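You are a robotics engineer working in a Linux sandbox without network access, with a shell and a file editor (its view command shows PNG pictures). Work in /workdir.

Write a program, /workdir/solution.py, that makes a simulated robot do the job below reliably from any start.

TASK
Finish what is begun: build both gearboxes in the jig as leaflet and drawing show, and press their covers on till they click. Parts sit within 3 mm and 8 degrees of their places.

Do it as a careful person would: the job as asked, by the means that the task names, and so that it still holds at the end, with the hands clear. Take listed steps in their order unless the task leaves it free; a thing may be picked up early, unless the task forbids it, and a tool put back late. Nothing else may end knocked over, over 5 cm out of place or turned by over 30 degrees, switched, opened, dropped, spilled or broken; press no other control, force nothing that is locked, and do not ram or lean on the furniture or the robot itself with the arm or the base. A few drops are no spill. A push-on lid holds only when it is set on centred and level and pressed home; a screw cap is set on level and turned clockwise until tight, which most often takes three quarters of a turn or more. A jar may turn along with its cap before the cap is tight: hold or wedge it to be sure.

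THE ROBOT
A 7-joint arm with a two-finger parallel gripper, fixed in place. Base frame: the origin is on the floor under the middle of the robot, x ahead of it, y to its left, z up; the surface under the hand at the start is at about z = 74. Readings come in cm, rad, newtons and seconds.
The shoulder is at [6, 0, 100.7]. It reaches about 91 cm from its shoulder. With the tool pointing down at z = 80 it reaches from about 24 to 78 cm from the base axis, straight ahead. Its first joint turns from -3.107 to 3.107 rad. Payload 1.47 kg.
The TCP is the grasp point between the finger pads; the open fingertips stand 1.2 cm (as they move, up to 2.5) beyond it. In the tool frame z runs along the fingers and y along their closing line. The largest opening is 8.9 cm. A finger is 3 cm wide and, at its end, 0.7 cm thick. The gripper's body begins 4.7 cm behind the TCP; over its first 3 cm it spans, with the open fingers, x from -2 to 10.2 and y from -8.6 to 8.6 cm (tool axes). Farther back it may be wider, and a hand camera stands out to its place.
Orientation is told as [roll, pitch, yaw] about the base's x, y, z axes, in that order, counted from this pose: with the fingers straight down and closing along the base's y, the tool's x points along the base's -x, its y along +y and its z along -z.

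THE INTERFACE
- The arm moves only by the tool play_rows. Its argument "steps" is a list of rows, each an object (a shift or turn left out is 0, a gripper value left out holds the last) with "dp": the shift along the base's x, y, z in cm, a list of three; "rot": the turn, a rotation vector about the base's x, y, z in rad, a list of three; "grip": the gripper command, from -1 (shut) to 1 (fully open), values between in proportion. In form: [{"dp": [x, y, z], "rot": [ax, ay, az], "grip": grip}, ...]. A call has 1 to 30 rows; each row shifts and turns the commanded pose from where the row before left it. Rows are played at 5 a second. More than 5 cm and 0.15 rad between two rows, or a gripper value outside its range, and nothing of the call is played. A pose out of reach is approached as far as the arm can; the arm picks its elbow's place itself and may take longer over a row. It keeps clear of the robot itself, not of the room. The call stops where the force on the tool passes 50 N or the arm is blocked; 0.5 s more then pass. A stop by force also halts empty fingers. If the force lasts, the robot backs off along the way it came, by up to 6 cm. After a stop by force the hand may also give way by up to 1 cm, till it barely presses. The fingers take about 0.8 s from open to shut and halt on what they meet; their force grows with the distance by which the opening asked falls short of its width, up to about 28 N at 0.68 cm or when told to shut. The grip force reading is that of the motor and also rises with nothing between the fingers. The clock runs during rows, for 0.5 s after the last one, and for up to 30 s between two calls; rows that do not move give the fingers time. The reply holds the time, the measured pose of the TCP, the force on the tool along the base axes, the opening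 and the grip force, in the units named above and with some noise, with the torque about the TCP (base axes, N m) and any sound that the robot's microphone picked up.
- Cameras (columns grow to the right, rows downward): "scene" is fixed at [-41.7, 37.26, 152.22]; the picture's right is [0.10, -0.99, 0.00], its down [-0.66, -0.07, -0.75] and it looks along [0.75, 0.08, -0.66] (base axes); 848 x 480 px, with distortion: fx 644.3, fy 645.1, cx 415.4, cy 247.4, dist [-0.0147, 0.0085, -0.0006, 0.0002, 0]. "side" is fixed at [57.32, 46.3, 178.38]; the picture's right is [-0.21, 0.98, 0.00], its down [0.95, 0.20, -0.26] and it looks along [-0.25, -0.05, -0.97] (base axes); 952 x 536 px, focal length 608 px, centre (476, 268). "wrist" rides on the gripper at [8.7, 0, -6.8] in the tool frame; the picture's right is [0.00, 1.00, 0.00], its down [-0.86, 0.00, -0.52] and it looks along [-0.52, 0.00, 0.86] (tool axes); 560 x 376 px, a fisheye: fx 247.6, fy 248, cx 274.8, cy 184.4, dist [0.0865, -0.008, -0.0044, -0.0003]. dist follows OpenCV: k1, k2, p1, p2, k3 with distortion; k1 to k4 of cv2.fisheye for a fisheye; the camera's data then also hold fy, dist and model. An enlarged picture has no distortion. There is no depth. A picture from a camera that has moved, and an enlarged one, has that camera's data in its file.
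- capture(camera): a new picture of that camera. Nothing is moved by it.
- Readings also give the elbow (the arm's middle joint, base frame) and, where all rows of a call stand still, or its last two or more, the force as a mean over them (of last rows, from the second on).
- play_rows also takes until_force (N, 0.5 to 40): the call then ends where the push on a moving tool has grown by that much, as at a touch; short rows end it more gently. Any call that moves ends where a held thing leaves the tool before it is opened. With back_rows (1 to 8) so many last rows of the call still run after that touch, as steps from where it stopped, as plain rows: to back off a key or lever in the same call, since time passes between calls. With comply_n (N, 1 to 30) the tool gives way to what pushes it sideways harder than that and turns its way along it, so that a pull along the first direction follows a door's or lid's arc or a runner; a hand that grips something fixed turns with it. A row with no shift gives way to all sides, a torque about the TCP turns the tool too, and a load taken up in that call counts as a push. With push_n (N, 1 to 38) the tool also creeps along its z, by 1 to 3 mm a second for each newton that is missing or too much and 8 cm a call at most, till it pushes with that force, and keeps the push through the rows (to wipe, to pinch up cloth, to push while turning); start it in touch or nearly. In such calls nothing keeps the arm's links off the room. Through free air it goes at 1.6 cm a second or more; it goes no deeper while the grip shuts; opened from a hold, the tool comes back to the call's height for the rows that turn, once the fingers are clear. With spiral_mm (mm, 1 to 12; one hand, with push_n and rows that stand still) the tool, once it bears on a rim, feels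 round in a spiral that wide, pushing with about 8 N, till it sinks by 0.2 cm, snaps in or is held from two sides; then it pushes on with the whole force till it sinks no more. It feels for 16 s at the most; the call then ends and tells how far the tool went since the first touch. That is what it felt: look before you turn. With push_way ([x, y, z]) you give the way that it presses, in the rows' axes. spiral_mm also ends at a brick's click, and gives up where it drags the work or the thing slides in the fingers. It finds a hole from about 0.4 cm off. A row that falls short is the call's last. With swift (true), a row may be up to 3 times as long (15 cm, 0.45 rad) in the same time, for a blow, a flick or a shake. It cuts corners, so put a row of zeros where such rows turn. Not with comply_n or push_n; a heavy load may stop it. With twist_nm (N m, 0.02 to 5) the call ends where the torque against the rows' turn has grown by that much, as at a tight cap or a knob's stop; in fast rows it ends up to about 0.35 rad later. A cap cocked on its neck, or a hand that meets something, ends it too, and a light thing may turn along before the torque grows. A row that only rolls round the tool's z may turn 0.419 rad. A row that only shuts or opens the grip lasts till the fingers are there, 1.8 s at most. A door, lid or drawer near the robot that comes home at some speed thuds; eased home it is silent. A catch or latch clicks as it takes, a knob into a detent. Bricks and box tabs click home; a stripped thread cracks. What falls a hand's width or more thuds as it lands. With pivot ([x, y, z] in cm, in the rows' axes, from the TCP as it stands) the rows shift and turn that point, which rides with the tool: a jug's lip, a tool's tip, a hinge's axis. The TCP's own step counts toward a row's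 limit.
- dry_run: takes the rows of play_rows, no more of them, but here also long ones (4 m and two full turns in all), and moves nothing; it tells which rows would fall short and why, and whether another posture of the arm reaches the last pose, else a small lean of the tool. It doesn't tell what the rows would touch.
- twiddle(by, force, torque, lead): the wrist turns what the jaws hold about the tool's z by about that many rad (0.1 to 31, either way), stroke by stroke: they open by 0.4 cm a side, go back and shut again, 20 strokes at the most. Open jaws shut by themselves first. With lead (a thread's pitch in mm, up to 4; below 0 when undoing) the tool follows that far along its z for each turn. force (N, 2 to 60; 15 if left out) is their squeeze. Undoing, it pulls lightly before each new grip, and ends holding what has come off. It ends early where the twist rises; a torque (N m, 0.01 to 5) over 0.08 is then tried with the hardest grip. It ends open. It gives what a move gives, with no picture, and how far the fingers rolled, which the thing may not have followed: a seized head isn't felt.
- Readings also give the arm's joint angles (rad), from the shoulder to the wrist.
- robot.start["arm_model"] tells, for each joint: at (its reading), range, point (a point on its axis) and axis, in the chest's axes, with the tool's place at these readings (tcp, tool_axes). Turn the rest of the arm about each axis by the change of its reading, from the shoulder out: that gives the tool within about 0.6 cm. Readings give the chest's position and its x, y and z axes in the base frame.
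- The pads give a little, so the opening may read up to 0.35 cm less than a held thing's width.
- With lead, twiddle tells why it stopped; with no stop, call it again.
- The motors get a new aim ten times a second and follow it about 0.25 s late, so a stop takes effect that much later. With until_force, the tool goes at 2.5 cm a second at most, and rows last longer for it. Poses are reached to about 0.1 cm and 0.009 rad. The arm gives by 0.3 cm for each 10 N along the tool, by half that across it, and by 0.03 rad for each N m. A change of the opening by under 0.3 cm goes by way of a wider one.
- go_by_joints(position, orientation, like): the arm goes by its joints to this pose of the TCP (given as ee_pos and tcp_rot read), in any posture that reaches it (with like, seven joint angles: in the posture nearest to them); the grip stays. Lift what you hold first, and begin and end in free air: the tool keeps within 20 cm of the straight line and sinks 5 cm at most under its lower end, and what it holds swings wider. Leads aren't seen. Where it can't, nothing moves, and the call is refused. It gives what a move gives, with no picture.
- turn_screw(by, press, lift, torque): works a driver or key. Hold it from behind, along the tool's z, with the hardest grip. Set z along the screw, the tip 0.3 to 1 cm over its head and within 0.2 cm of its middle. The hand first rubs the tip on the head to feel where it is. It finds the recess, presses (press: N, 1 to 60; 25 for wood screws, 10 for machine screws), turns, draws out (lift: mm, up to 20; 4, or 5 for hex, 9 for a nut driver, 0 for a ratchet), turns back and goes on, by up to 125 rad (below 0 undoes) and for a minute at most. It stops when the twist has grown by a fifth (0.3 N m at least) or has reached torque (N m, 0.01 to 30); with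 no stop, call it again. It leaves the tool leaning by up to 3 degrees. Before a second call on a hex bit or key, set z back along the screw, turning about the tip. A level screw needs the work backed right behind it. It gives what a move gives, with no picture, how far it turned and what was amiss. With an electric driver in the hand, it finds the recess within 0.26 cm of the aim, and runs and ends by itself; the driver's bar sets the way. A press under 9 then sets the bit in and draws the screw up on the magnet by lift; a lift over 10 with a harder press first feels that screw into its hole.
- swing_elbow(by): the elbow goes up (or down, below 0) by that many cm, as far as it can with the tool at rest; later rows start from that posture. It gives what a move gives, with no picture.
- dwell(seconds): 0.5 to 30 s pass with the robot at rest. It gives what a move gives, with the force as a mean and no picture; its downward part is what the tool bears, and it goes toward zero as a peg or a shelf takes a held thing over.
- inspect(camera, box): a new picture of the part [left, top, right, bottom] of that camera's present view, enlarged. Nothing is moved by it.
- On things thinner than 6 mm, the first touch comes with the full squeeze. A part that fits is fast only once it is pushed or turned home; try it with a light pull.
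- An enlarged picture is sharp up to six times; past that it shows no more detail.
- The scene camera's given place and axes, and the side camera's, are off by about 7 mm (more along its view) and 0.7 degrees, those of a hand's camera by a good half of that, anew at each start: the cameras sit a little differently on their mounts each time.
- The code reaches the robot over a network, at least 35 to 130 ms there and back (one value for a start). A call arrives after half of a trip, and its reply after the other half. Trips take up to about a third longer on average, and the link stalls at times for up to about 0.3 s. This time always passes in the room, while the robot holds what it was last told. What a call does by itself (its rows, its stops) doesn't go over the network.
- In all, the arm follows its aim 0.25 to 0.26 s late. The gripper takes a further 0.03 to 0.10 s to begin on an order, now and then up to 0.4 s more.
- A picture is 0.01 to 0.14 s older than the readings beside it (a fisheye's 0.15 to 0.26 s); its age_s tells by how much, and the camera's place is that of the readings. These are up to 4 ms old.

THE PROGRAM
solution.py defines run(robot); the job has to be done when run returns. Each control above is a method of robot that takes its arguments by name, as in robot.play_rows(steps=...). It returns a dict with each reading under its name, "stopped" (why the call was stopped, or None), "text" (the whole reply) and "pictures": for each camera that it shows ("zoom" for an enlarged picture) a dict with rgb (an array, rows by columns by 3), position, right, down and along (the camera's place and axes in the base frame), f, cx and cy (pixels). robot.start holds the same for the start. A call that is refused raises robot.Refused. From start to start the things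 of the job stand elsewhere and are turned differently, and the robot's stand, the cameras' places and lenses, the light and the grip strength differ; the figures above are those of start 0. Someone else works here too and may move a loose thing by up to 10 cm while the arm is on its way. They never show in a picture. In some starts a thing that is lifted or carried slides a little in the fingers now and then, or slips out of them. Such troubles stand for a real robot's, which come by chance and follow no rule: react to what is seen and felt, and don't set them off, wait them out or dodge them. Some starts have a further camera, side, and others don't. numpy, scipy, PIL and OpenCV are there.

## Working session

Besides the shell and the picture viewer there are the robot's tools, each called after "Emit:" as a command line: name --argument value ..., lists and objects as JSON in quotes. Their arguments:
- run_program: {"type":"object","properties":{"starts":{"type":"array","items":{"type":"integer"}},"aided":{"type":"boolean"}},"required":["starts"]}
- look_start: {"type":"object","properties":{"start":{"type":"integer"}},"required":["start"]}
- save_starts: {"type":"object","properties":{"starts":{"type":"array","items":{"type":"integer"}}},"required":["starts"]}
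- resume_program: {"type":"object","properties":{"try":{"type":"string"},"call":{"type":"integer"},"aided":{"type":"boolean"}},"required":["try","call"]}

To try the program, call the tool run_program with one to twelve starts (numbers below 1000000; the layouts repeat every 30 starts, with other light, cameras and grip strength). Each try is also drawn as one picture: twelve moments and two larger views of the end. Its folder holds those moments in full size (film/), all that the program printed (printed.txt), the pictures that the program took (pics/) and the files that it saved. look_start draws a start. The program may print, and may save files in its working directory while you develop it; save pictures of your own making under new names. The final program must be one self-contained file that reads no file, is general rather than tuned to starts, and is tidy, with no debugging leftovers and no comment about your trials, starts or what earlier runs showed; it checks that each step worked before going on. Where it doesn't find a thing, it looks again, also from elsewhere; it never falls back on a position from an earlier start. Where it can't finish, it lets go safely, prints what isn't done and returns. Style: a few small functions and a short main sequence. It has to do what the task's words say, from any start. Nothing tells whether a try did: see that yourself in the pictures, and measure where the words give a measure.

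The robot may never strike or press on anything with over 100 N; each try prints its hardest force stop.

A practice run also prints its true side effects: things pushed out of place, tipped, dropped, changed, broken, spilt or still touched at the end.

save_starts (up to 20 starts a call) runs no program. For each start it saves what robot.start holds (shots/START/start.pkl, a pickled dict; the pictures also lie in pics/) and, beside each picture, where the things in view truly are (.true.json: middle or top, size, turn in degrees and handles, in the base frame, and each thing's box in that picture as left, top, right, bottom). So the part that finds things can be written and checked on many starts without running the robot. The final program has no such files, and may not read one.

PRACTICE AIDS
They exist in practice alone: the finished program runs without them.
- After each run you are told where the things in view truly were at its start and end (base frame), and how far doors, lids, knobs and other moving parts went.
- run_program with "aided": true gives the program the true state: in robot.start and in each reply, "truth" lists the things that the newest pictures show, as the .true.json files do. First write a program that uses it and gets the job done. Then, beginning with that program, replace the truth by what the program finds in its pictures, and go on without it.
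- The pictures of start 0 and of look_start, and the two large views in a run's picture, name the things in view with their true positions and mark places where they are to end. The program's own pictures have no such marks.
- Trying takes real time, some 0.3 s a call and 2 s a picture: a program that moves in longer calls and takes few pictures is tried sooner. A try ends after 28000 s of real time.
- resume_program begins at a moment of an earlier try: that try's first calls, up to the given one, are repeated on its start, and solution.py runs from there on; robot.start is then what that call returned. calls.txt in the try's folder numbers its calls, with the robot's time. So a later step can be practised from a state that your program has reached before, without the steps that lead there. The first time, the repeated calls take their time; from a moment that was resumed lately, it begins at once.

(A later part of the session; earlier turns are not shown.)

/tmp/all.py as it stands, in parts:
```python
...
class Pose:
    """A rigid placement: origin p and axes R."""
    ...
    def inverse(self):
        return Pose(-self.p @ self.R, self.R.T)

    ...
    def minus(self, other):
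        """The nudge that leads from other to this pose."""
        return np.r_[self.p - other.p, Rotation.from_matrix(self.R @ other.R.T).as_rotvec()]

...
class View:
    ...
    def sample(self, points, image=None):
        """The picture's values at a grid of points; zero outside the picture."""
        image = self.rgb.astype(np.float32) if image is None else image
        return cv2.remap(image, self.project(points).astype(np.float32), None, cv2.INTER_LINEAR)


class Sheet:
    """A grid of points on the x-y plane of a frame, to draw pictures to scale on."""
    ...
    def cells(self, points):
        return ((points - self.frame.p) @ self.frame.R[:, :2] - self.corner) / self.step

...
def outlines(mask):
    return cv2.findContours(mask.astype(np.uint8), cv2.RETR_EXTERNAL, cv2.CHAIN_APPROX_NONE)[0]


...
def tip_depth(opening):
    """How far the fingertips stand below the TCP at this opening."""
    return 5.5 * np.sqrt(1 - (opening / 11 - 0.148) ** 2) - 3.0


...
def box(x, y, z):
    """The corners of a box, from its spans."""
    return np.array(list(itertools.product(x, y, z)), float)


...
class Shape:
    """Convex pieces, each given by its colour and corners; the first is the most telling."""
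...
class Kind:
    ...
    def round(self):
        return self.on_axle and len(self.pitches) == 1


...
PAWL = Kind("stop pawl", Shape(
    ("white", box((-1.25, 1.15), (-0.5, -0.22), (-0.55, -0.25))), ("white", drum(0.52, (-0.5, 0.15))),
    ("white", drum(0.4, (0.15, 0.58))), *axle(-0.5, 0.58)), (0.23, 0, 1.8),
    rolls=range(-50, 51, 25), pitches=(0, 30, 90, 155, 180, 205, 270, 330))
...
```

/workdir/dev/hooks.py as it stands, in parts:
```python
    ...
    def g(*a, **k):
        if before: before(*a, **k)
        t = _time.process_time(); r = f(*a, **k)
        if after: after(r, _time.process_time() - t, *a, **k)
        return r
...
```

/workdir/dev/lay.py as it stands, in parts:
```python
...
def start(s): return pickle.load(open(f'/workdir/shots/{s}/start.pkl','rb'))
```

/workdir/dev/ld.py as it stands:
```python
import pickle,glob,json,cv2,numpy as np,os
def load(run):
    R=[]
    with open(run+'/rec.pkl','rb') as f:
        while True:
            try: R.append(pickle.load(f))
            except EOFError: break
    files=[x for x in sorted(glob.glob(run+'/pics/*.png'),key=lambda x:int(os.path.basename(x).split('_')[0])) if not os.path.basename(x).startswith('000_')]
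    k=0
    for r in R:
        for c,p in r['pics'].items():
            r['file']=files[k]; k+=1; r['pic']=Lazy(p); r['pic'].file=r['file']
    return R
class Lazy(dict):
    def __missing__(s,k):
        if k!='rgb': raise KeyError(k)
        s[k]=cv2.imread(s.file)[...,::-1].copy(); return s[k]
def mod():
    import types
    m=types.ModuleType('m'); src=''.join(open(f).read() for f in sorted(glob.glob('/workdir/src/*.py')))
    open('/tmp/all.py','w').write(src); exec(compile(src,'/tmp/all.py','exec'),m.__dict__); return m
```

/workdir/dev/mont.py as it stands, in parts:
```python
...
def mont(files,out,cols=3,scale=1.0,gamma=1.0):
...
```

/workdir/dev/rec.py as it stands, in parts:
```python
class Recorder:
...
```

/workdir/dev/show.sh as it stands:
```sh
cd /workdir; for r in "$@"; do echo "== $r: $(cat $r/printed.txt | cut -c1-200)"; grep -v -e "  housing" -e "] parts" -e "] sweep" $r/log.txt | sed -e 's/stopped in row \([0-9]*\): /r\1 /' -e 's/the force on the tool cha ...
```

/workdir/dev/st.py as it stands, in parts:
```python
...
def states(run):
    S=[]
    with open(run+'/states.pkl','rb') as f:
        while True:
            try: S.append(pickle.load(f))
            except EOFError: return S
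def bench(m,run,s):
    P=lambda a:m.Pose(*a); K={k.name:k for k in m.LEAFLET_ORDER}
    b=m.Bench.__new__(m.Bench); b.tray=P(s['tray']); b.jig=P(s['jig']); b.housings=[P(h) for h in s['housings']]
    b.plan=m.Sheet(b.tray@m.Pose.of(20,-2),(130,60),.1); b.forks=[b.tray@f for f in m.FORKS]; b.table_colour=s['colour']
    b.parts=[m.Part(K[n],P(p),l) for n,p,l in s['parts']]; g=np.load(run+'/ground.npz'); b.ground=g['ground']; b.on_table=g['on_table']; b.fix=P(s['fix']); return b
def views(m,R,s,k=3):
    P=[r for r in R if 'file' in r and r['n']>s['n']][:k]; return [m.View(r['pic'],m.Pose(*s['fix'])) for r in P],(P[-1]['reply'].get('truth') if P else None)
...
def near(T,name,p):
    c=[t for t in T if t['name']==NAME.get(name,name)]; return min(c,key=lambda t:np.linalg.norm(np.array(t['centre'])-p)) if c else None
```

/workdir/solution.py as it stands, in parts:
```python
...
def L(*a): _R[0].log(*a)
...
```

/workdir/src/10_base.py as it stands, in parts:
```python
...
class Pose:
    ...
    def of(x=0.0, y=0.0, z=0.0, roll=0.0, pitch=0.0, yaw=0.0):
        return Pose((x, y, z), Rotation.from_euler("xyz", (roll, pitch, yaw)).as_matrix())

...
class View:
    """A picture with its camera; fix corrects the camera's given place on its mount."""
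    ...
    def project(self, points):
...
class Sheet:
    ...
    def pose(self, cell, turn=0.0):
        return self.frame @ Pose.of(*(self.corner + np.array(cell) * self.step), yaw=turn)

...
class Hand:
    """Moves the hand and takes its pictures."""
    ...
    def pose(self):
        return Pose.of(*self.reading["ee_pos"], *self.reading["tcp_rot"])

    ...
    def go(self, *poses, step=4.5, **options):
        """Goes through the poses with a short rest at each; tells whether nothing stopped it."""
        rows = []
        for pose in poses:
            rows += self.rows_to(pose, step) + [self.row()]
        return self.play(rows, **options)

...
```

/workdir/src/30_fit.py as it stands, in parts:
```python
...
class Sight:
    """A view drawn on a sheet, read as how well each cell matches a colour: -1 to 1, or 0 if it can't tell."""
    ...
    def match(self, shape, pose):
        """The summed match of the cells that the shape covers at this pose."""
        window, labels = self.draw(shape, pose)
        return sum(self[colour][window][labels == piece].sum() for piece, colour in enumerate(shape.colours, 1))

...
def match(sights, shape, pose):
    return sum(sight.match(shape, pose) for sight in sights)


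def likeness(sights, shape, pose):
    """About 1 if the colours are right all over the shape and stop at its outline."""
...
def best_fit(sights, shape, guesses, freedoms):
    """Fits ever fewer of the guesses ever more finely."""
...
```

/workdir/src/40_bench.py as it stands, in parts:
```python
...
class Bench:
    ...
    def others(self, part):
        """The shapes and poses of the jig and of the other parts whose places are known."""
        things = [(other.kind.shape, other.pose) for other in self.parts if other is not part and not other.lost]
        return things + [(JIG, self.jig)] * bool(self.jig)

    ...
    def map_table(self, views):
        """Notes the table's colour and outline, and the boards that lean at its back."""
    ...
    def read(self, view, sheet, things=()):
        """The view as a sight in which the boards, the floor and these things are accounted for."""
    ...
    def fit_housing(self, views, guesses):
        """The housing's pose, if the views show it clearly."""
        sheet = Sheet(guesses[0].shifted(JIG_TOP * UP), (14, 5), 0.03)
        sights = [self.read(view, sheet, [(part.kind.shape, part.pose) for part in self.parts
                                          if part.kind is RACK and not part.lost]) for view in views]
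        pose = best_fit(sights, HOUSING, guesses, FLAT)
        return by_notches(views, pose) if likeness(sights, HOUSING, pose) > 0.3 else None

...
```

```bash
cd /workdir; bash dev/show.sh $(ls -d runs/* | tail -1)
```

```text
== runs/018_start2: Both gearboxes are built, and their covers have clicked on.
[0 640s] install stop pawl 0
[9 651s]   measure stop pawl NONE 19s
[9 651s] SWEEP [23.] -6
[13 673s] SWEEP [-9 12 33 54] -7
[29 694s]   EXAMINE lost stop pawl [23.19 -6.33  1.  ] y-180
[38 717s]   measure stop pawl [23.51 -6.08  1.65] y180 tilt 2 like 0.77 21s err [ 0.09 -0.01  0.15] dy -0 t90
[62 771s]   measure stop pawl [-0.24  2.14  2.13] y-180 tilt 9 like 0.66 19s err [ 0.04 -0.02  0.13] dy 0 t90
[62 771s]   NOT SEATED stop pawl [-0.09 -0.09  0.33] [-0.  9.  0.]
[62 771s] RUB
[76 812s]   measure stop pawl [-0.36  2.07  1.93] y-178 tilt 8 like 0.60 1s err [0.06 0.05 0.23] dy 2 t90
[76 812s]   NOT SEATED stop pawl [ 0.01 -0.05  0.13] [4. 7. 2.]
[76 812s] RUB
[90 836s]   measure stop pawl [-0.34  2.07  1.93] y-179 tilt 2 like 0.60 1s err [ 0.01 -0.02  0.23] dy 0 t90
[90 836s]   seated stop pawl [-0.   -0.02  0.13] [-1.  1.  0.]
[90 836s] install stop pawl 1
[99 848s]   measure stop pawl [23.5  -1.08  1.6 ] y-180 tilt 0 like 0.74 1s err [ 0.02 -0.02  0.1 ] dy 0 t90
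[135 900s]   measure stop pawl [-0.32 -2.24  1.95] y-180 tilt 7 like 0.59 1s err [ 0.1  -0.01  0.25] dy 0 t90
[135 900s]   NOT SEATED stop pawl [ 0.01 -0.05  0.15] [-2. -7. -0.]
[135 900s] RUB
[149 924s]   measure stop pawl [-0.17 -2.28  1.9 ] y-180 tilt 4 like 0.62 1s err [0.03 0.02 0.2 ] dy 0 t90
[149 924s]   seated stop pawl [ 0.01 -0.03  0.1 ] [-1. -4.  0.]
[149 924s] install step wheel 0
[158 937s]   measure step wheel [19.09 -1.09  1.62] y-180 tilt 0 like 0.65 1s err [-0.01 -0.03  0.02] dy 0 t90
[184 973s]   measure step wheel NONE 8s
[184 973s] SWEEP [23.] -6
[188 985s]   EXAMINE lost step wheel [0.39 2.15 1.  ] y178
[197 998s]   measure step wheel NONE 7s
[197 998s] SWEEP [-9 12 33 54] -7
[213 1025s]   EXAMINE lost step wheel [-0.71  1.45  1.  ] y-63
[222 1045s]   measure step wheel [0.6  2.15 1.9 ] y169 tilt 21 like 0.33 6s err [0.04 0.14 0.1 ] dy -10 t90
[222 1045s]   NOT SEATED step wheel [ 0.05 -0.11  0.1 ] [-21.   2. -11.]
[222 1045s] NO MOVE step wheel
[231 1065s]   measure step wheel NONE 5s
[231 1065s] SWEEP [23.] -6
[235 1074s]   EXAMINE lost step wheel [0.21 2.19 1.  ] y-175
[244 1086s]   measure step wheel NONE 5s
[244 1086s] SWEEP [-9 12 33 54] -7
[260 1111s]   EXAMINE lost step wheel [-1.05  1.76  1.  ] y-92
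[269 1127s]   measure step wheel [0.61 2.12 1.94] y176 tilt 11 like 0.35 5s err [0.05 0.1  0.14] dy -3 t90
[269 1127s]   NOT SEATED step wheel [ 0.03 -0.08  0.14] [-11.   0.  -4.]
[269 1127s] RUB
[285 1156s]   measure step wheel [0.62 2.04 1.93] y180 tilt 2 like 0.30 9s err [0.06 0.02 0.13] dy 1 t90
[285 1156s]   seated step wheel [ 0.04 -0.    0.13] [ 2. -0. -0.]
[285 1156s] install step wheel 1
[294 1177s]   measure step wheel [19.1  -6.09  1.63] y-180 tilt 0 like 0.64 1s err [ 0.06 -0.01  0.03] dy -0 t90
[304 1195s]    # r4 FORCE [42.29, 37.93, 78.53] 2.19
[322 1217s]   measure step wheel [ 0.78 -2.26  1.95] y180 tilt 1 like 0.34 8s err [ 0.07 -0.04  0.15] dy -0 t90
[322 1217s]   seated step wheel [ 0.03 -0.05  0.15] [ 1. -0. -1.]
[322 1217s] install cam wheel 0
[331 1236s]   measure cam wheel [14.68 -6.1   1.61] y-179 tilt 2 like 0.57 1s err [ 0.03 -0.01  0.01] dy 1 t90
[356 1270s]   measure cam wheel [-1.42  2.05  1.86] y180 tilt 1 like 0.40 8s err [ 0.07 -0.03  0.06] dy -0 t90
[356 1270s]   seated cam wheel [ 0.01 -0.04  0.06] [-1.  0. -0.]
[356 1270s] install cam wheel 1
[365 1289s]   measure cam wheel [14.68 -1.1   1.6 ] y-179 tilt 1 like 0.55 1s err [ 0.04  0.04 -0.  ] dy 1 t90
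[390 1324s]   measure cam wheel [-1.2  -2.33  1.82] y180 tilt 1 like 0.40 1s err [-0.   -0.02  0.02] dy -0 t90
[390 1324s]   seated cam wheel [0.01 0.03 0.02] [ 1. -0. -0.]
[390 1324s] install rack 0
[399 1336s]   measure rack [7.05 9.14 0.38] y62 tilt 0 like 0.91 1s err [-0.01  0.04  0.08] dy 0 t0
[425 1380s]   measure rack [-4.44  2.03  1.51] y-179 tilt 5 like 0.55 1s err [ 0.01 -0.04  0.11] dy 1 t0
[425 1380s]   seated rack [-0.04 -0.    0.11] [4. 2. 1.]
[425 1380s] install rack 1
[434 1394s]   measure rack [ 0.03 -7.96  0.34] y-35 tilt 6 like 0.91 1s err [ 0.08 -0.01  0.04] dy -0 t0
[451 1431s]   unwind [1.365, -0.023, -0.651, 2.267, -0.023, 0.894, -1.627]
[460 1446s]   measure rack [-4.22 -2.32  1.53] y180 tilt 3 like 0.52 1s err [ 0.01 -0.08  0.13] dy -0 t0
[460 1446s]   seated rack [-0.   -0.01  0.13] [ 3. -0.  0.]
[460 1446s] install cover 0
[462 1456s]   unwind [1.269, -0.021, -0.517, 2.265, -0.017, 0.895, -1.593]
[471 1470s]   measure cover [-15.84  12.77   0.47] y-119 tilt 2 like 0.85 2s err [ 0.09 -0.03 -0.03] dy -1 t0
[485 1500s]   seated cover [0. 0. 0.] [0. 0. 0.]
[488 1506s]    # r12 FORCE ['heard: snap'] [39.71, 34.51, 79.51] 0.7
[489 1507s]   pressed ['heard: snap']
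[489 1507s] install cover 1
[498 1517s]   measure cover [-26.69   9.06   0.48] y114 tilt 2 like 0.85 1s err [ 0.05  0.03 -0.02] dy -0 t0
[514 1551s]   seated cover [0. 0. 0.] [0. 0. 0.]
[517 1557s]    # r13 FORCE ['heard: snap'] [42.62, 37.75, 79.5] 0.72
[518 1558s]   pressed ['heard: snap']
[519 1559s] end 219
```

```bash
cd /workdir && for r in runs/017_start2 runs/017_start0 runs/018_start2; do ls -l --time-style=full-iso $r/rec.pkl $r/ground.npz $r/film.png $(ls $r/pics/* | sed -n '4p;$p') | awk '{print $7,$9}' | cut -c1-8,19-; done; cat > dev/t_seat.py <<'EOF'
import sys; sys.path.insert(0,'/workdir/dev')
from st import *
m=mod(); ims=[]; run=sys.argv[1]; R=load(run); ns=list(map(int,sys.argv[2:]))
for s in [s for s in states(run) if s['kind']=='examine' and s['n'] in ns]:
    b=bench(m,run,s); V,T=views(m,R,s); part=b.parts[s['part']]
    h=min(b.housings,key=lambda h:abs(h.inverse()(s['guess'][0])[1])); h=b.fit_housing(V,[h]); seat=h@m.Pose(part.kind.seat); sh=m.Sheet(seat,(4.4,3),.0125)
    print(s['n'],part.kind.name,near(T,part.kind.name,seat.p))
    for v in V:
        im=(255*np.clip(v.sample(sh.points)/220,0,1)**.7).astype(np.uint8)[...,::-1].copy()
        for pc in part.kind.shape.pieces:
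            rays=seat(pc)-v.camera.p; c=sh.cells(v.camera.p+rays*(seat.p[2]-v.camera.p[2])/rays[:,2:]); cv2.polylines(im,[cv2.convexHull((c*16).astype(np.int32))],True,(0,0,255),1,cv2.LINE_AA,4)
        ims.append(im[::-1])
mont(ims,'v/a.jpg',3 if len(ns)<5 else 6)
EOF
python3 - <<'EOF'
import sys; sys.path.insert(0,'/workdir/dev')
from st import *
print([(s['n'],s['parts'][s['part']][0][:4]) for s in states('runs/018_start2') if s['kind']=='examine'])
EOF
```

```text
00:00:00 runs/017_start2/film.png
22:25:15 runs/017_start2/ground.npz
00:00:00 runs/017_start2/pics/000_side.png
00:00:00 runs/017_start2/pics/522_zoom.png
22:36:35 runs/017_start2/rec.pkl
00:00:00 runs/017_start0/film.png
22:25:08 runs/017_start0/ground.npz
00:00:00 runs/017_start0/pics/000_side.png
00:00:00 runs/017_start0/pics/470_zoom.png
22:33:17 runs/017_start0/rec.pkl
00:00:00 runs/018_start2/film.png
22:57:25 runs/018_start2/ground.npz
00:00:00 runs/018_start2/pics/449_wrist.png
00:00:00 runs/018_start2/pics/963_zoom.png
23:20:24 runs/018_start2/rec.pkl
[(0, 'stop'), (29, 'stop'), (53, 'stop'), (67, 'stop'), (81, 'stop'), (90, 'stop'), (126, 'stop'), (140, 'stop'), (149, 'step'), (175, 'step'), (188, 'step'), (213, 'step'), (222, 'step'), (235, 'step'), (260, 'step'), (276, 'step'), (285, 'step'), (313, 'step'), (322, 'cam '), (347, 'cam '), (356, 'cam '), (381, 'cam '), (390, 'rack'), (416, 'rack'), (425, 'rack'), (449, 'rack'), (460, 'cove'), (489, 'cove')]
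```

```bash
cd /workdir && python3 dev/t_seat.py runs/018_start2 126 175 313 381
```

```text
Traceback (most recent call last):
  File "/workdir/dev/t_seat.py", line 6, in <module>
    h=min(b.housings,key=lambda h:abs(h.inverse()(s['guess'][0])[1])); h=b.fit_housing(V,[h]); seat=h@m.Pose(part.kind.seat); sh=m.Sheet(seat,(4.4,3),.0125)
                                                                                                    ~^~~~~~~~~~~~~~~~~~~~~~~
TypeError: unsupported operand type(s) for @: 'NoneType' and 'Pose'
```

View /workdir/v/a.jpg

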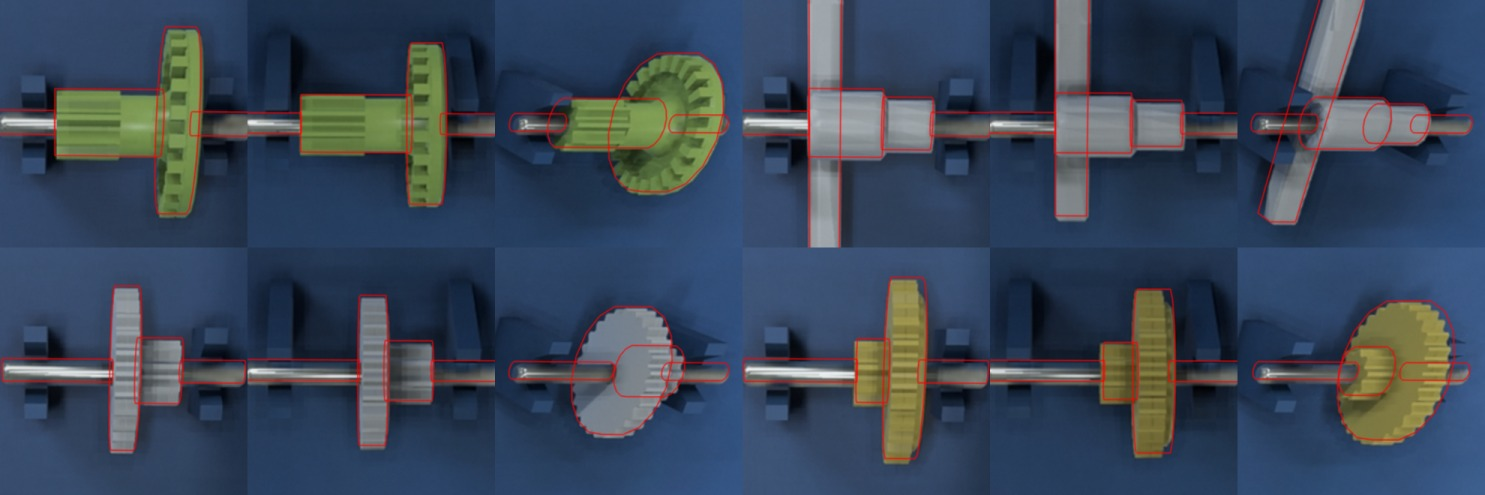

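```bash
cd /workdir && sed -i "s/^    k=0$/    k=len(files)-sum(len(r['pics']) for r in R)/" dev/ld.py && python3 dev/t_seat.py runs/018_start2 126 175 313 381
```

```text
126 stop pawl {'name': 'stop pawl', 'centre': [43.2, 37.0, 75.7], 'size': [2.4, 0.8, 2.2], 'yaw': -45.0, 'tilt': 90, 'foot_top_z': [75.3, 76.2]}
175 step wheel {'name': 'step wheel', 'centre': [39.5, 34.7, 75.8], 'size': [1.3, 1.3, 2.2], 'yaw': -46.0, 'tilt': 90, 'foot_top_z': [75.1, 76.6]}
313 step wheel {'name': 'step wheel', 'centre': [42.4, 37.8, 75.8], 'size': [1.3, 1.3, 2.2], 'yaw': -45.0, 'tilt': 90, 'foot_top_z': [75.1, 76.6]}
381 cam wheel {'name': 'cam wheel', 'centre': [43.8, 36.5, 75.8], 'size': [1.4, 1.4, 2.2], 'yaw': -45.0, 'tilt': 90, 'foot_top_z': [75.0, 76.7]}
```

View /workdir/v/a.jpg

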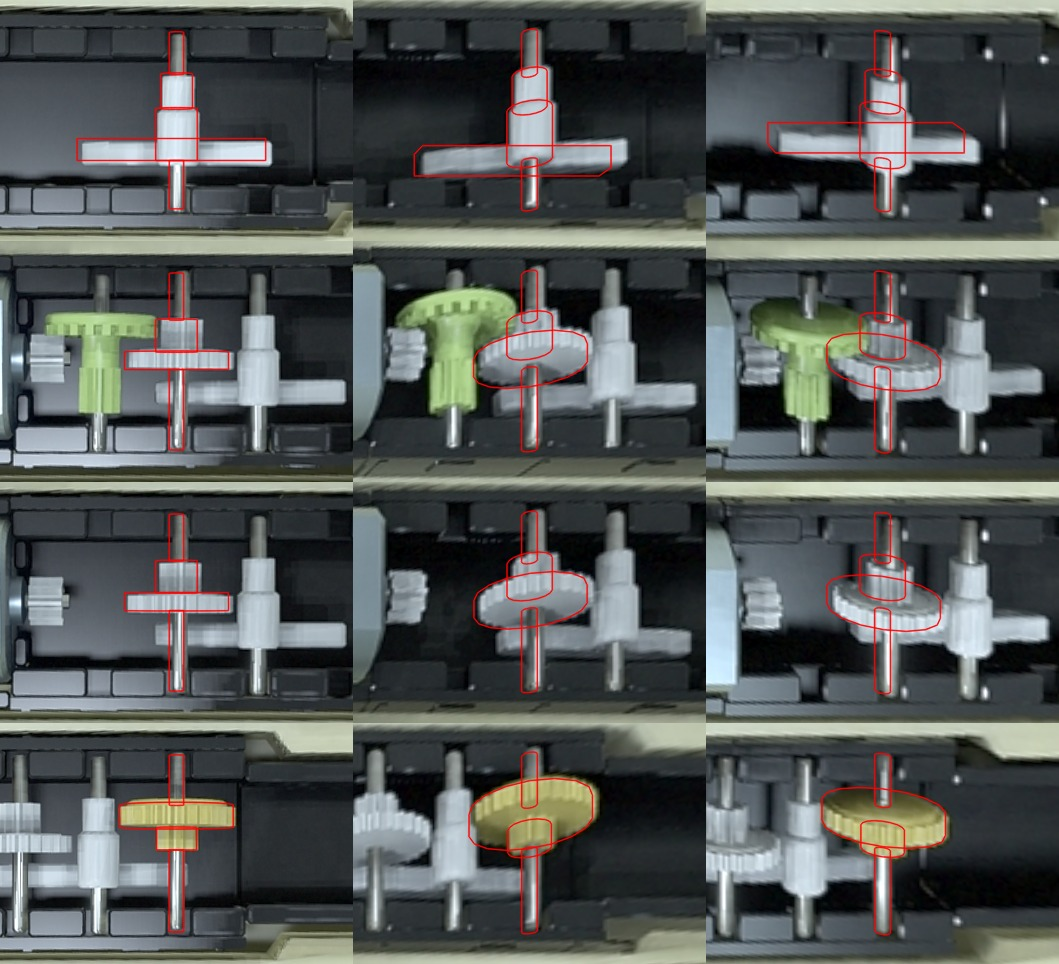

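```bash
cd /workdir && cat > dev/t_maps.py <<'EOF'
import sys; sys.path.insert(0,'/workdir/dev')
from st import *
m=mod(); ims=[]; run=sys.argv[1]; R=load(run); ns=list(map(int,sys.argv[2:]))
for s in [s for s in states(run) if s['kind']=='examine' and s['n'] in ns]:
    b=bench(m,run,s); V,T=views(m,R,s); part=b.parts[s['part']]; g=m.Pose(*s['guess']); r=part.kind.shape.radius+1.7
    sh=m.Sheet(m.Pose(g.p,b.tray.R),(2*r,2*r),.03); S=[b.read(v,sh,b.others(part)) for v in V]
    for c in (part.kind.shape.colours[0],part.kind.shape.colours[-1]):
        for x in S: ims.append(cv2.cvtColor(((x[c][::-1]+1)*127).astype(np.uint8),cv2.COLOR_GRAY2BGR))
    print(s['n'],[round(x.match(part.kind.shape,g)) for x in S],m.likeness(S,part.kind.shape,g))
mont(ims,'v/a.jpg',6,1.1)
EOF
python3 dev/t_maps.py runs/018_start2 126 175 313 381
```

```text
126 [575, -90, 309] 0.1483402027803309
175 [460, 466, -133] 0.20007944359987725
313 [424, 456, -86] 0.2010904419841752
381 [603, 741, 389] 0.39540338168179034
```

View /workdir/v/a.jpg

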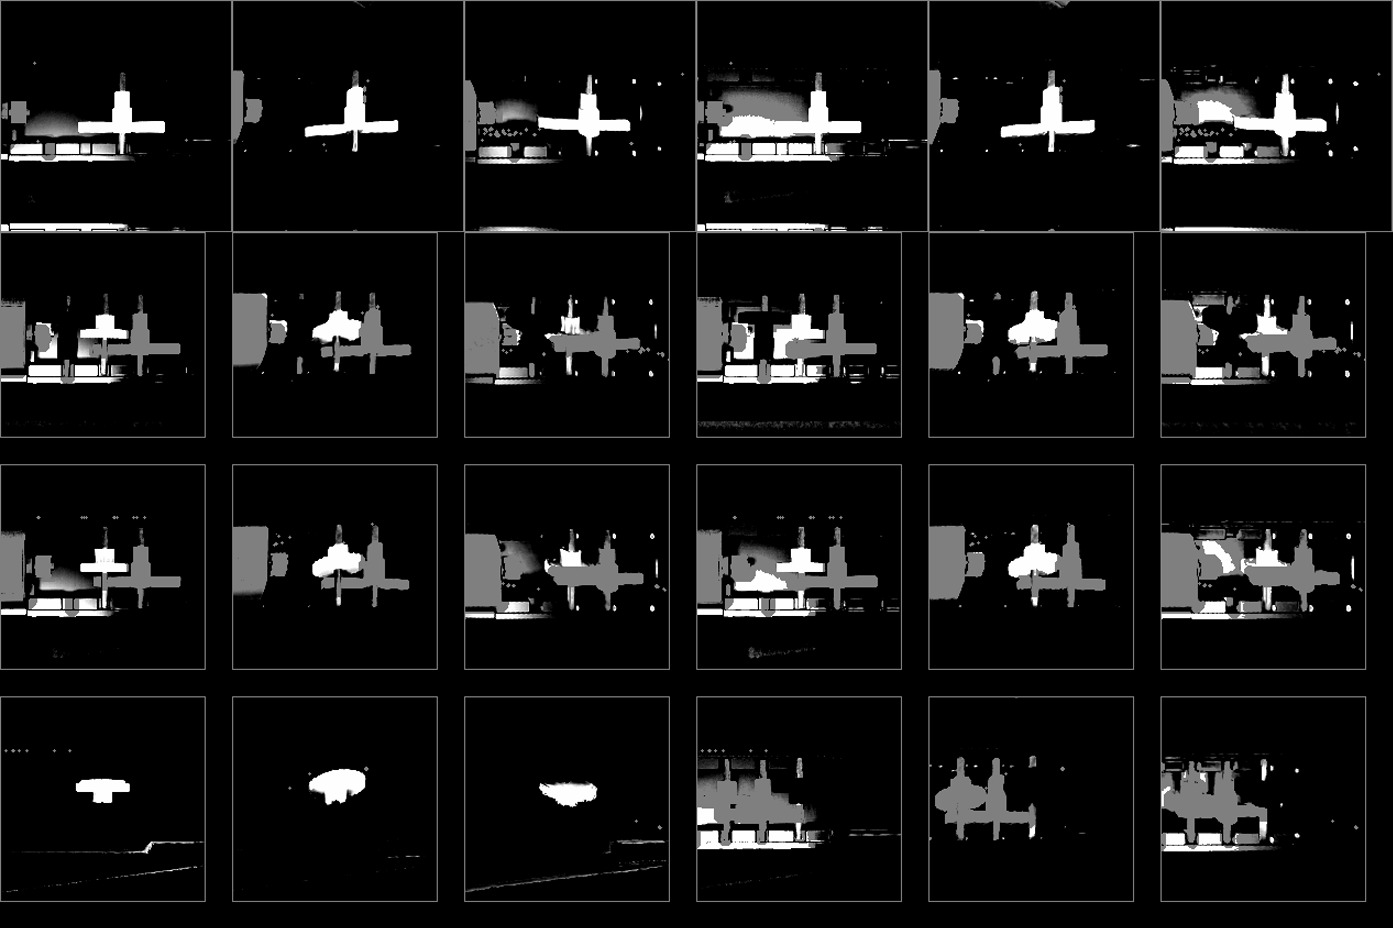

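```bash
cd /workdir && cat > dev/exp_geo.py <<'EOF'


def run(robot):
    np.set_printoptions(precision=2, suppress=True, linewidth=200)
    robot = Recorder(robot); h = Hand(robot); L = robot.log
    for yaw, w in ((0, 3.2), (0, 1.0), (0, 5.0), (-np.pi / 2, 3.2)):
        g = Pose.of(22, 40, 104, pitch=.6) @ Pose.of(yaw=yaw); h.opening = w
        h.go(g); robot.dwell(seconds=1)
        p = View(robot.start['pictures']['scene']).project(g((0, 0, 6)))
        robot.inspect(camera='scene', box=[int(p[0] - 100), int(p[1] - 100), int(p[0] + 100), int(p[1] + 100)])
    tray = Pose.of(23.45, 53.2, 74, yaw=-np.pi / 4); h.opening = 3.2
    h.go(tray @ Pose.of(0, -6, 14))
    for u in (-4.4, 4.4):
        h.go(tray @ Pose.of(u, -1, 8), tray @ Pose.of(u, -1, 1.05 + 2.45 + 1.5))
    for u in (-6.6, 6.6):
        for z in (5.2,):
            h.go(tray @ Pose.of(u, 0, z)); ok = h.go(tray @ Pose.of(u, 7, z), step=.2, until_force=4); L(u, z, ok, tray.inverse()(h.pose.p), h.reading['ft_force'], h.reading['moment'])
            h.go(tray @ Pose.of(u, 0, z))
EOF
cat src/10_base.py dev/rec.py dev/exp_geo.py > solution.py; python3 -c "import solution"
```

```text
(no output)
```

Emit:
run_program --starts '[0]'

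```text
start 0: the program ran to its end; ended at 35 s after 21 calls; force stops 0; side effects: none; picture: runs/019_start0/film.png
truly, at the start (base frame, cm): housing half middle [36.0, 37.2, 75.4], turned -45.0 degrees; can motor middle [13.8, 33.8, 74.8], turned 77.0 degrees; crown wheel middle [18.9, 59.7, 75.6], turned -45.0 degrees; stop pawl middle [22.0, 56.6, 75.5], turned -45.0 degrees; step wheel middle [25.1, 53.5, 75.6], turned -45.0 degrees; cam wheel middle [28.2, 50.4, 75.6], turned -45.0 degrees; slide rack middle [20.3, 36.7, 74.3], turned -49.0 degrees; housing half middle [32.8, 34.1, 75.4], turned -45.0 degrees; can motor middle [39.3, 17.6, 74.8], turned -145.0 degrees; crown wheel middle [15.4, 56.2, 75.6], turned -45.0 degrees; stop pawl middle [18.5, 53.1, 75.5], turned -45.0 degrees; step wheel middle [21.6, 50.0, 75.6], turned -45.0 degrees; cam wheel middle [24.7, 46.9, 75.6], turned -45.0 degrees; slide rack middle [37.4, 44.1, 74.3], turned -121.0 degrees; housing cover middle [26.6, 26.8, 74.5], turned -8.0 degrees; housing cover middle [44.6, 6.4, 74.5], turned -58.0 degrees
truly, at the end (base frame, cm): housing half middle [36.0, 37.2, 75.4], turned -45.0 degrees; can motor middle [13.8, 33.8, 74.8], turned 77.0 degrees; crown wheel middle [18.9, 59.7, 75.6], turned -45.0 degrees; stop pawl middle [22.0, 56.6, 75.5], turned -45.0 degrees; step wheel middle [25.1, 53.5, 75.6], turned -45.0 degrees; cam wheel middle [28.2, 50.4, 75.6], turned -45.0 degrees; slide rack middle [20.3, 36.7, 74.3], turned -49.0 degrees; housing half middle [32.8, 34.1, 75.4], turned -45.0 degrees; can motor middle [39.3, 17.6, 74.8], turned -145.0 degrees; crown wheel middle [15.4, 56.2, 75.6], turned -45.0 degrees; stop pawl middle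 [18.5, 53.1, 75.5], turned -45.0 degrees; step wheel middle [21.6, 50.0, 75.6], turned -45.0 degrees; cam wheel middle [24.7, 46.9, 75.6], turned -45.0 degrees; slide rack middle [37.4, 44.1, 74.3], turned -121.0 degrees; housing cover middle [26.6, 26.8, 74.5], turned -8.0 degrees; housing cover middle [44.6, 6.4, 74.5], turned -58.0 degrees
```

```bash
cd /workdir; r=$(ls -d runs/* | tail -1); cat $r/log.txt; cat > /tmp/a.py <<EOF
import sys; sys.path.insert(0,'/workdir/dev')
from st import *
m=mod(); R=load('$r'); ims=[]
for i,r in enumerate([r for r in R if 'file' in r]):
    v=m.View(r['pic']); h=m.Pose.of(*r['pose'][0],*r['pose'][1]); w=r['pose'][2]
    if i==3: h=h@m.Pose.of(yaw=np.pi/2)
    fr=m.Pose(h((0,0,8-m.tip_depth(w))),np.c_[-h.R[:,1],-h.R[:,2],h.R[:,0]]); sh=m.Sheet(fr,(22,20),.04)
    im=(255*np.clip(v.sample(sh.points)/200,0,1)**.6).astype(np.uint8)[...,::-1].copy()
    for k in range(0,551,25): im[::5,k]=(0,0,255) if k!=275 else (0,255,0)
    for k in range(0,501,25): im[k,::5]=(0,0,255) if k!=450 else (0,255,0)
    ims.append(im)
mont(ims,'v/a.jpg',2)
s=[s for s in states('runs/017_start0')][-1]; b=bench(m,'runs/017_start0',s); print(b.tray.p)
for u in (-6.6,0,6.6): print([(v,round(float(b.plan.read(b.ground,b.tray((u,v,0)))-74),1)) for v in np.arange(5,11,1.)])
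EOF
python3 /tmp/a.py
```

```text
[17 27s]    # stopped in row 20: the force on the tool changed by as much as was asked; the commanded pose now lies on the row's line, as far along as the tool got  [] [21.31, 60.52, 79.25] 3.22
[17 27s] -6.6 5.2 False [-6.69  3.66  5.25] [-0.5, 0.4, -0.5] [0.03, 0.0, -0.05]
[20 34s]    # stopped in row 23: the force on the tool changed by as much as was asked; the commanded pose now lies on the row's line, as far along as the tool got  [] [30.84, 51.47, 79.22] 3.22
[20 34s] 6.6 5.2 False [6.45 4.   5.22] [0.1, 0.6, 0.3] [0.0, -0.01, 0.0]
[21.68 53.16 74.  ]
[(np.float64(5.0), 0.0), (np.float64(6.0), 0.0), (np.float64(7.0), 2.6), (np.float64(8.0), 5.9), (np.float64(9.0), 9.2), (np.float64(10.0), 12.4)]
[(np.float64(5.0), 0.0), (np.float64(6.0), 0.0), (np.float64(7.0), 2.9), (np.float64(8.0), 6.2), (np.float64(9.0), 9.5), (np.float64(10.0), 12.8)]
[(np.float64(5.0), 0.0), (np.float64(6.0), 0.0), (np.float64(7.0), 3.3), (np.float64(8.0), 6.5), (np.float64(9.0), 9.8), (np.float64(10.0), 13.1)]
```

View /workdir/v/a.jpg

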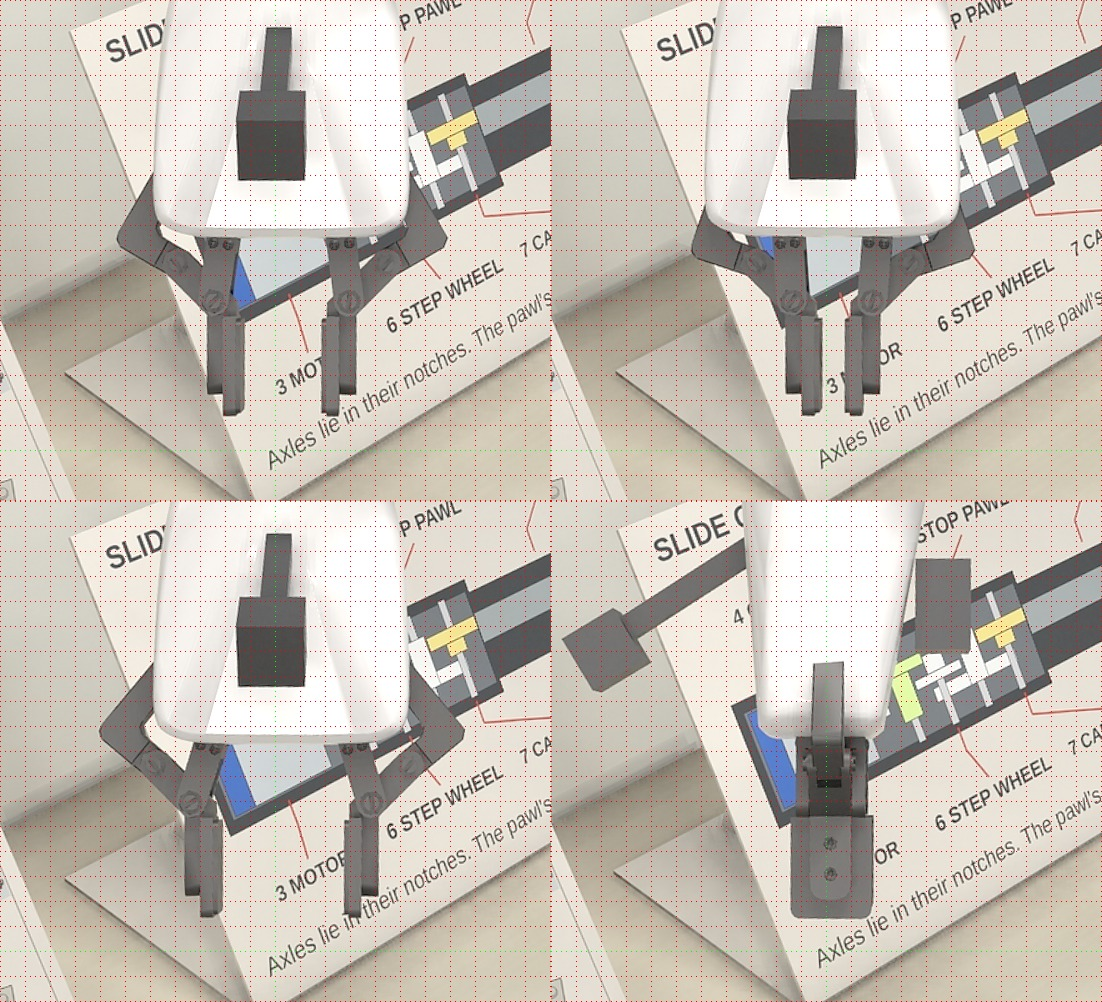

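```bash
cd /workdir && cat > dev/t_map.py <<'EOF'
import sys; sys.path.insert(0,'/workdir/dev')
from st import *
m=mod(); ims=[]
for run in sys.argv[1:]:
    R=load(run); S=states(run); b=bench(m,run,S[0]); V=[m.View(r['pic'],b.fix) for r in R if 'file' in r and r['tag']=='sweep' and r['n']<=S[0]['n']]
    b.map_table(V); P=b.plan.points; im=np.zeros(P.shape,np.float32); best=np.full(P.shape[:2],1e9)
    for v in V:
        x=v.sample(P); d=np.linalg.norm(P-v.camera.p-[0,0,0],axis=2); ok=x.any(2)&(d<best)&m.Sight(v,b.plan,b.table_colour).seen; im[ok]=x[ok]; best[ok]=d[ok]
    im=np.clip(im*1.3,0,255).astype(np.uint8)[...,::-1].copy()
    cv2.drawContours(im,m.outlines(b.ground>74.01),-1,(0,0,255),1); cv2.drawContours(im,m.outlines(b.on_table),-1,(0,255,0),1)
    for p in [s for s in S if s['parts']][0]['parts']:
        k={k.name:k for k in m.LEAFLET_ORDER}[p[0]]; cv2.polylines(im,[cv2.convexHull(b.plan.cells(m.Pose(*p[1])(k.shape.corners)).astype(np.int32))],True,(255,0,255),1)
    ims.append(im[::-1][20:560])
mont(ims,'v/a.jpg',1 if len(ims)<3 else 2,1 if len(ims)<3 else .6)
EOF
python3 dev/t_map.py runs/017_start0 runs/017_start2
```

```text
(no output)
```

View /workdir/v/a.jpg

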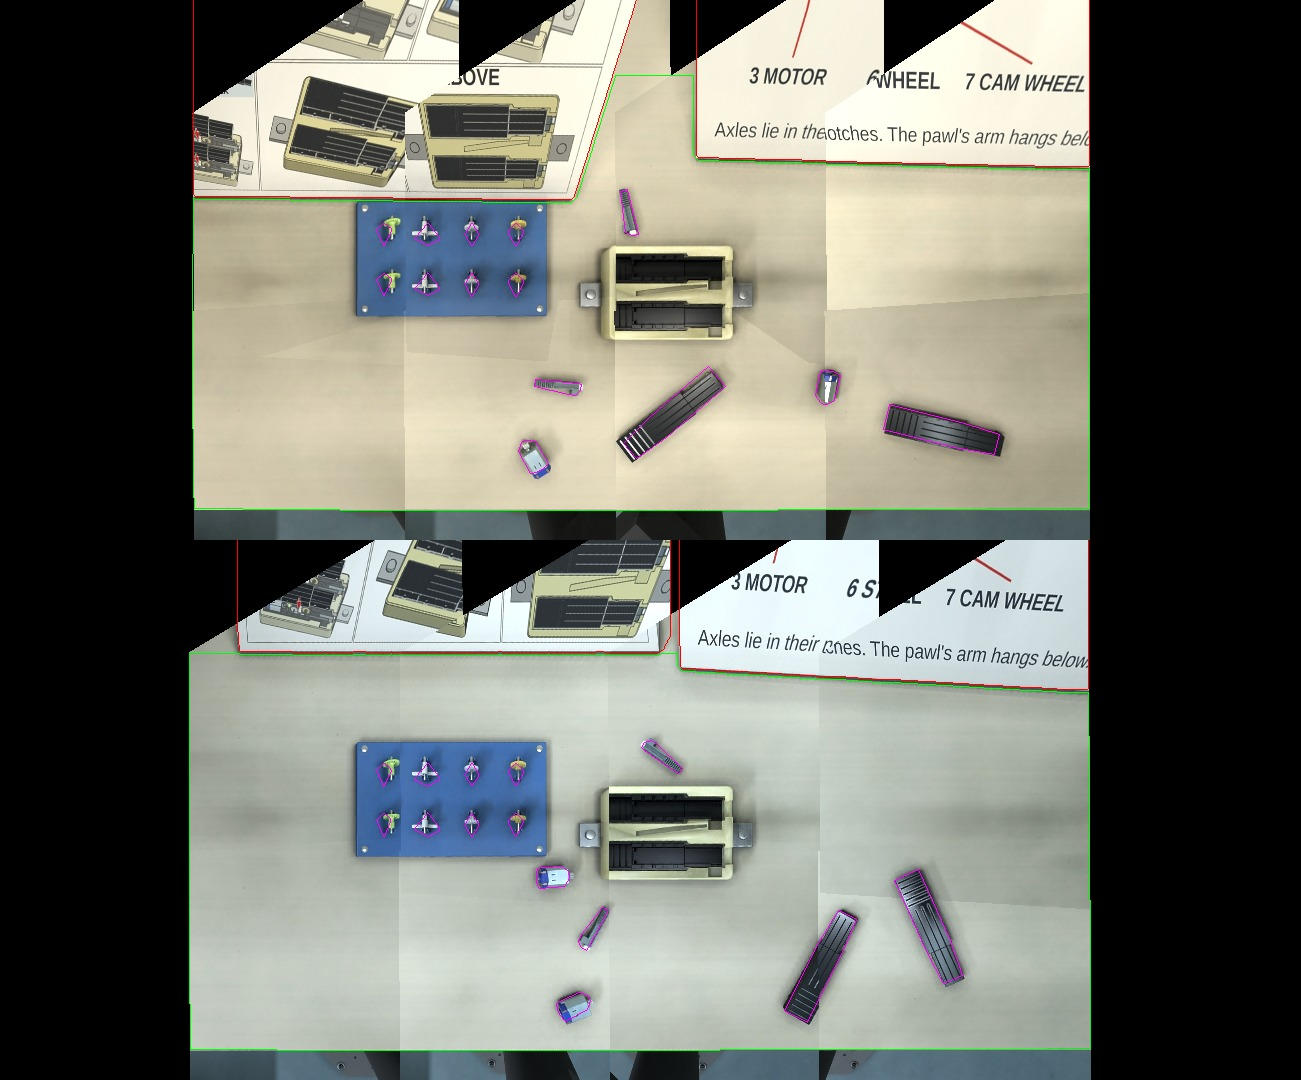

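```bash
cd /workdir && python3 - <<'EOF'
import sys; sys.path.insert(0,'/workdir/dev')
from st import *
import json
for f in glob.glob('shots/*/pics/*.true.json')[:200]:
    for t in json.load(open(f))['things']:
        if 'gearbox' in t['name']: print(f,t); break
for run in sorted(glob.glob('runs/0[01]*')):
    if not os.path.exists(run+'/rec.pkl'): continue
    seen={}
    with open(run+'/rec.pkl','rb') as f:
        while True:
            try: r=pickle.load(f)
            except EOFError: break
            for t in r['reply'].get('truth') or []:
                if 'gearbox' in t['name']: seen[t['name']]=t
    if seen: print(run[5:],[(t['size'],t['tilt'],t['foot_top_z']) for t in seen.values()])
EOF
```

```text
(no output)
```

```bash
cd /workdir && cat > dev/t_lean.py <<'EOF'
import sys; sys.path.insert(0,'/workdir/dev')
from st import *
import itertools
m=mod()
for run in sys.argv[1:]:
    R=load(run); S=states(run); b=bench(m,run,S[0]); V=[m.View(r['pic'],b.fix) for r in R if 'file' in r and r['tag']=='sweep' and r['n']<=S[0]['n']]
    out=[]
    for u in (0,45):
        vs=np.arange(0,28,.1); f=[vs[np.argmax(b.plan.read(b.ground,b.tray(np.c_[np.full(len(vs),x),vs,0*vs]))>74.01)] for x in (u-4,u+4)]
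        foot=b.tray@m.Pose.of(u,np.mean(f),0,yaw=np.arctan2(f[1]-f[0],8)); sc={}
        for lean in range(5,45):
            sh=m.Sheet(foot@m.Pose.of(roll=np.radians(90-lean))@m.Pose.of(0,5),(24,9),.08); I=[v.sample(sh.points).mean(2) for v in V]; c=[]
            for a,d in itertools.combinations(I,2):
                ok=cv2.erode(((a>0)&(d>0)).astype(np.uint8),np.ones((9,9)))>0
                if ok.sum()>1500:
                    hp=lambda x:(cv2.GaussianBlur(x,None,1.5)-cv2.GaussianBlur(x,None,4))[ok]
                    c.append(np.corrcoef(hp(a),hp(d))[0,1])
            sc[lean]=np.max(c) if c else 0
        k=max(sc,key=sc.get); out.append((round(np.mean(f),1),k,round(sc[k],2)))
    print(run,out)
EOF
python3 dev/t_lean.py runs/017_start0 runs/017_start2
```

```text
runs/017_start0 [(np.float64(6.2), 20, np.float64(0.75)), (np.float64(9.8), 17, np.float64(0.8))]
runs/017_start2 [(np.float64(14.8), 5, 0), (np.float64(12.0), 18, np.float64(0.85))]
```

```bash
cd /workdir && cat > dev/t_pawl.py <<'EOF'
import sys; sys.path.insert(0,'/workdir/dev')
from st import *
m=mod()
for run in sys.argv[1:]:
  R=load(run)
  for s in [s for s in states(run) if s['kind']=='examine']:
    b=bench(m,run,s); g=m.Pose(*s['guess']); H=[i for i,h in enumerate(b.housings) if (np.abs(h.inverse()(g.p)[:2])<(7,2.2)).all()]
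    if not H: continue
    seat=b.housings[H[0]]@m.Pose(m.PAWL.seat); P=[p for p in b.parts if p.kind is m.PAWL and np.linalg.norm(p.pose.p-seat.p)<1]
    if not P: continue
    V,T=views(m,R,s); sh=m.Sheet(m.Pose(seat.p,b.tray.R),(5,5),.03); S=[b.read(v,sh,[]) for v in V]
    arm=m.Shape(('white',m.box((-1.25,1.15),(-.5,-.22),(-.5,-.25))))
    p=seat.inverse()@m.best_fit(S,m.PAWL.shape,[seat],m.FREE); t=near(T,'stop pawl',seat.p)
    print(s['n'],H,b.parts[s['part']].kind.name[:5],p.p,np.degrees(p.minus(m.Pose())[3:]).round(1),t and t['foot_top_z'],R[s['n']]['reply'].get('time'))
EOF
python3 dev/t_pawl.py runs/018_start2
```

```text
0 [0] stop  [-2.89 -1.27 -0.67] [32.8 41.   9.7] [75.1, 75.9] 643.0
53 [0] stop  [-0.   -0.01  0.31] [-1.  9.  0.] [75.4, 76.5] 762.9
67 [0] stop  [ 0.   -0.01  0.17] [1.3 3.  1.2] [75.2, 76.3] 804.6
81 [0] stop  [-0.02 -0.05  0.15] [-1.6 -1.4  0.2] [75.1, 76.3] 828.0
126 [1] stop  [0.15 0.06 0.16] [-0.9 -6.9  0.4] [75.3, 76.2] 892.2
140 [1] stop  [-0.13  0.    0.09] [-1.6 -2.7 -0.7] [75.2, 76.3] 916.0
175 [0] step  [ 0.01 -0.01  0.04] [ 0.3  2.  -0. ] [75.3, 76.2] 965.7
188 [0] step  [ 0.01 -0.02  0.04] [ 2.1 -1.5 -0.6] [75.3, 76.2] 990.7
213 [0] step  [-0.02 -0.06  0.09] [ 5.2 -2.9  1.2] [75.2, 76.2] 1037.2
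222 [0] step  [ 0.02 -0.    0.06] [ 1.9 -0.5  0. ] [75.3, 76.1] 1057.7
235 [0] step  [ 0.03 -0.03  0.06] [1.3 0.9 0.7] [75.3, 76.2] 1078.3
260 [0] step  [ 0.01 -0.02  0.1 ] [ 1.2 -1.  -0.3] [75.3, 76.2] 1119.4
276 [0] step  [ 0.01 -0.02  0.02] [ 1.  -0.9 -0.2] [75.3, 76.1] 1148.9
313 [1] step  [ 0.03 -0.06  0.09] [ 0.8  1.6 -0.6] [75.2, 76.2] 1209.6
347 [0] cam w [-0.01 -0.03  0.11] [ 3.9 -5.2 -0.2] [75.2, 76.2] 1263.0
381 [1] cam w [ 0.02 -0.05  0.08] [ 0.8  1.6 -0.6] [75.2, 76.2] 1316.2
416 [0] rack [-0.06 -0.08  0.08] [ 1.   1.3 -0.9] [75.3, 76.2] 1372.4
449 [1] rack [ 0.02 -0.    0.26] [-3.1 -2.6  0.2] [75.3, 76.1] 1429.4
```

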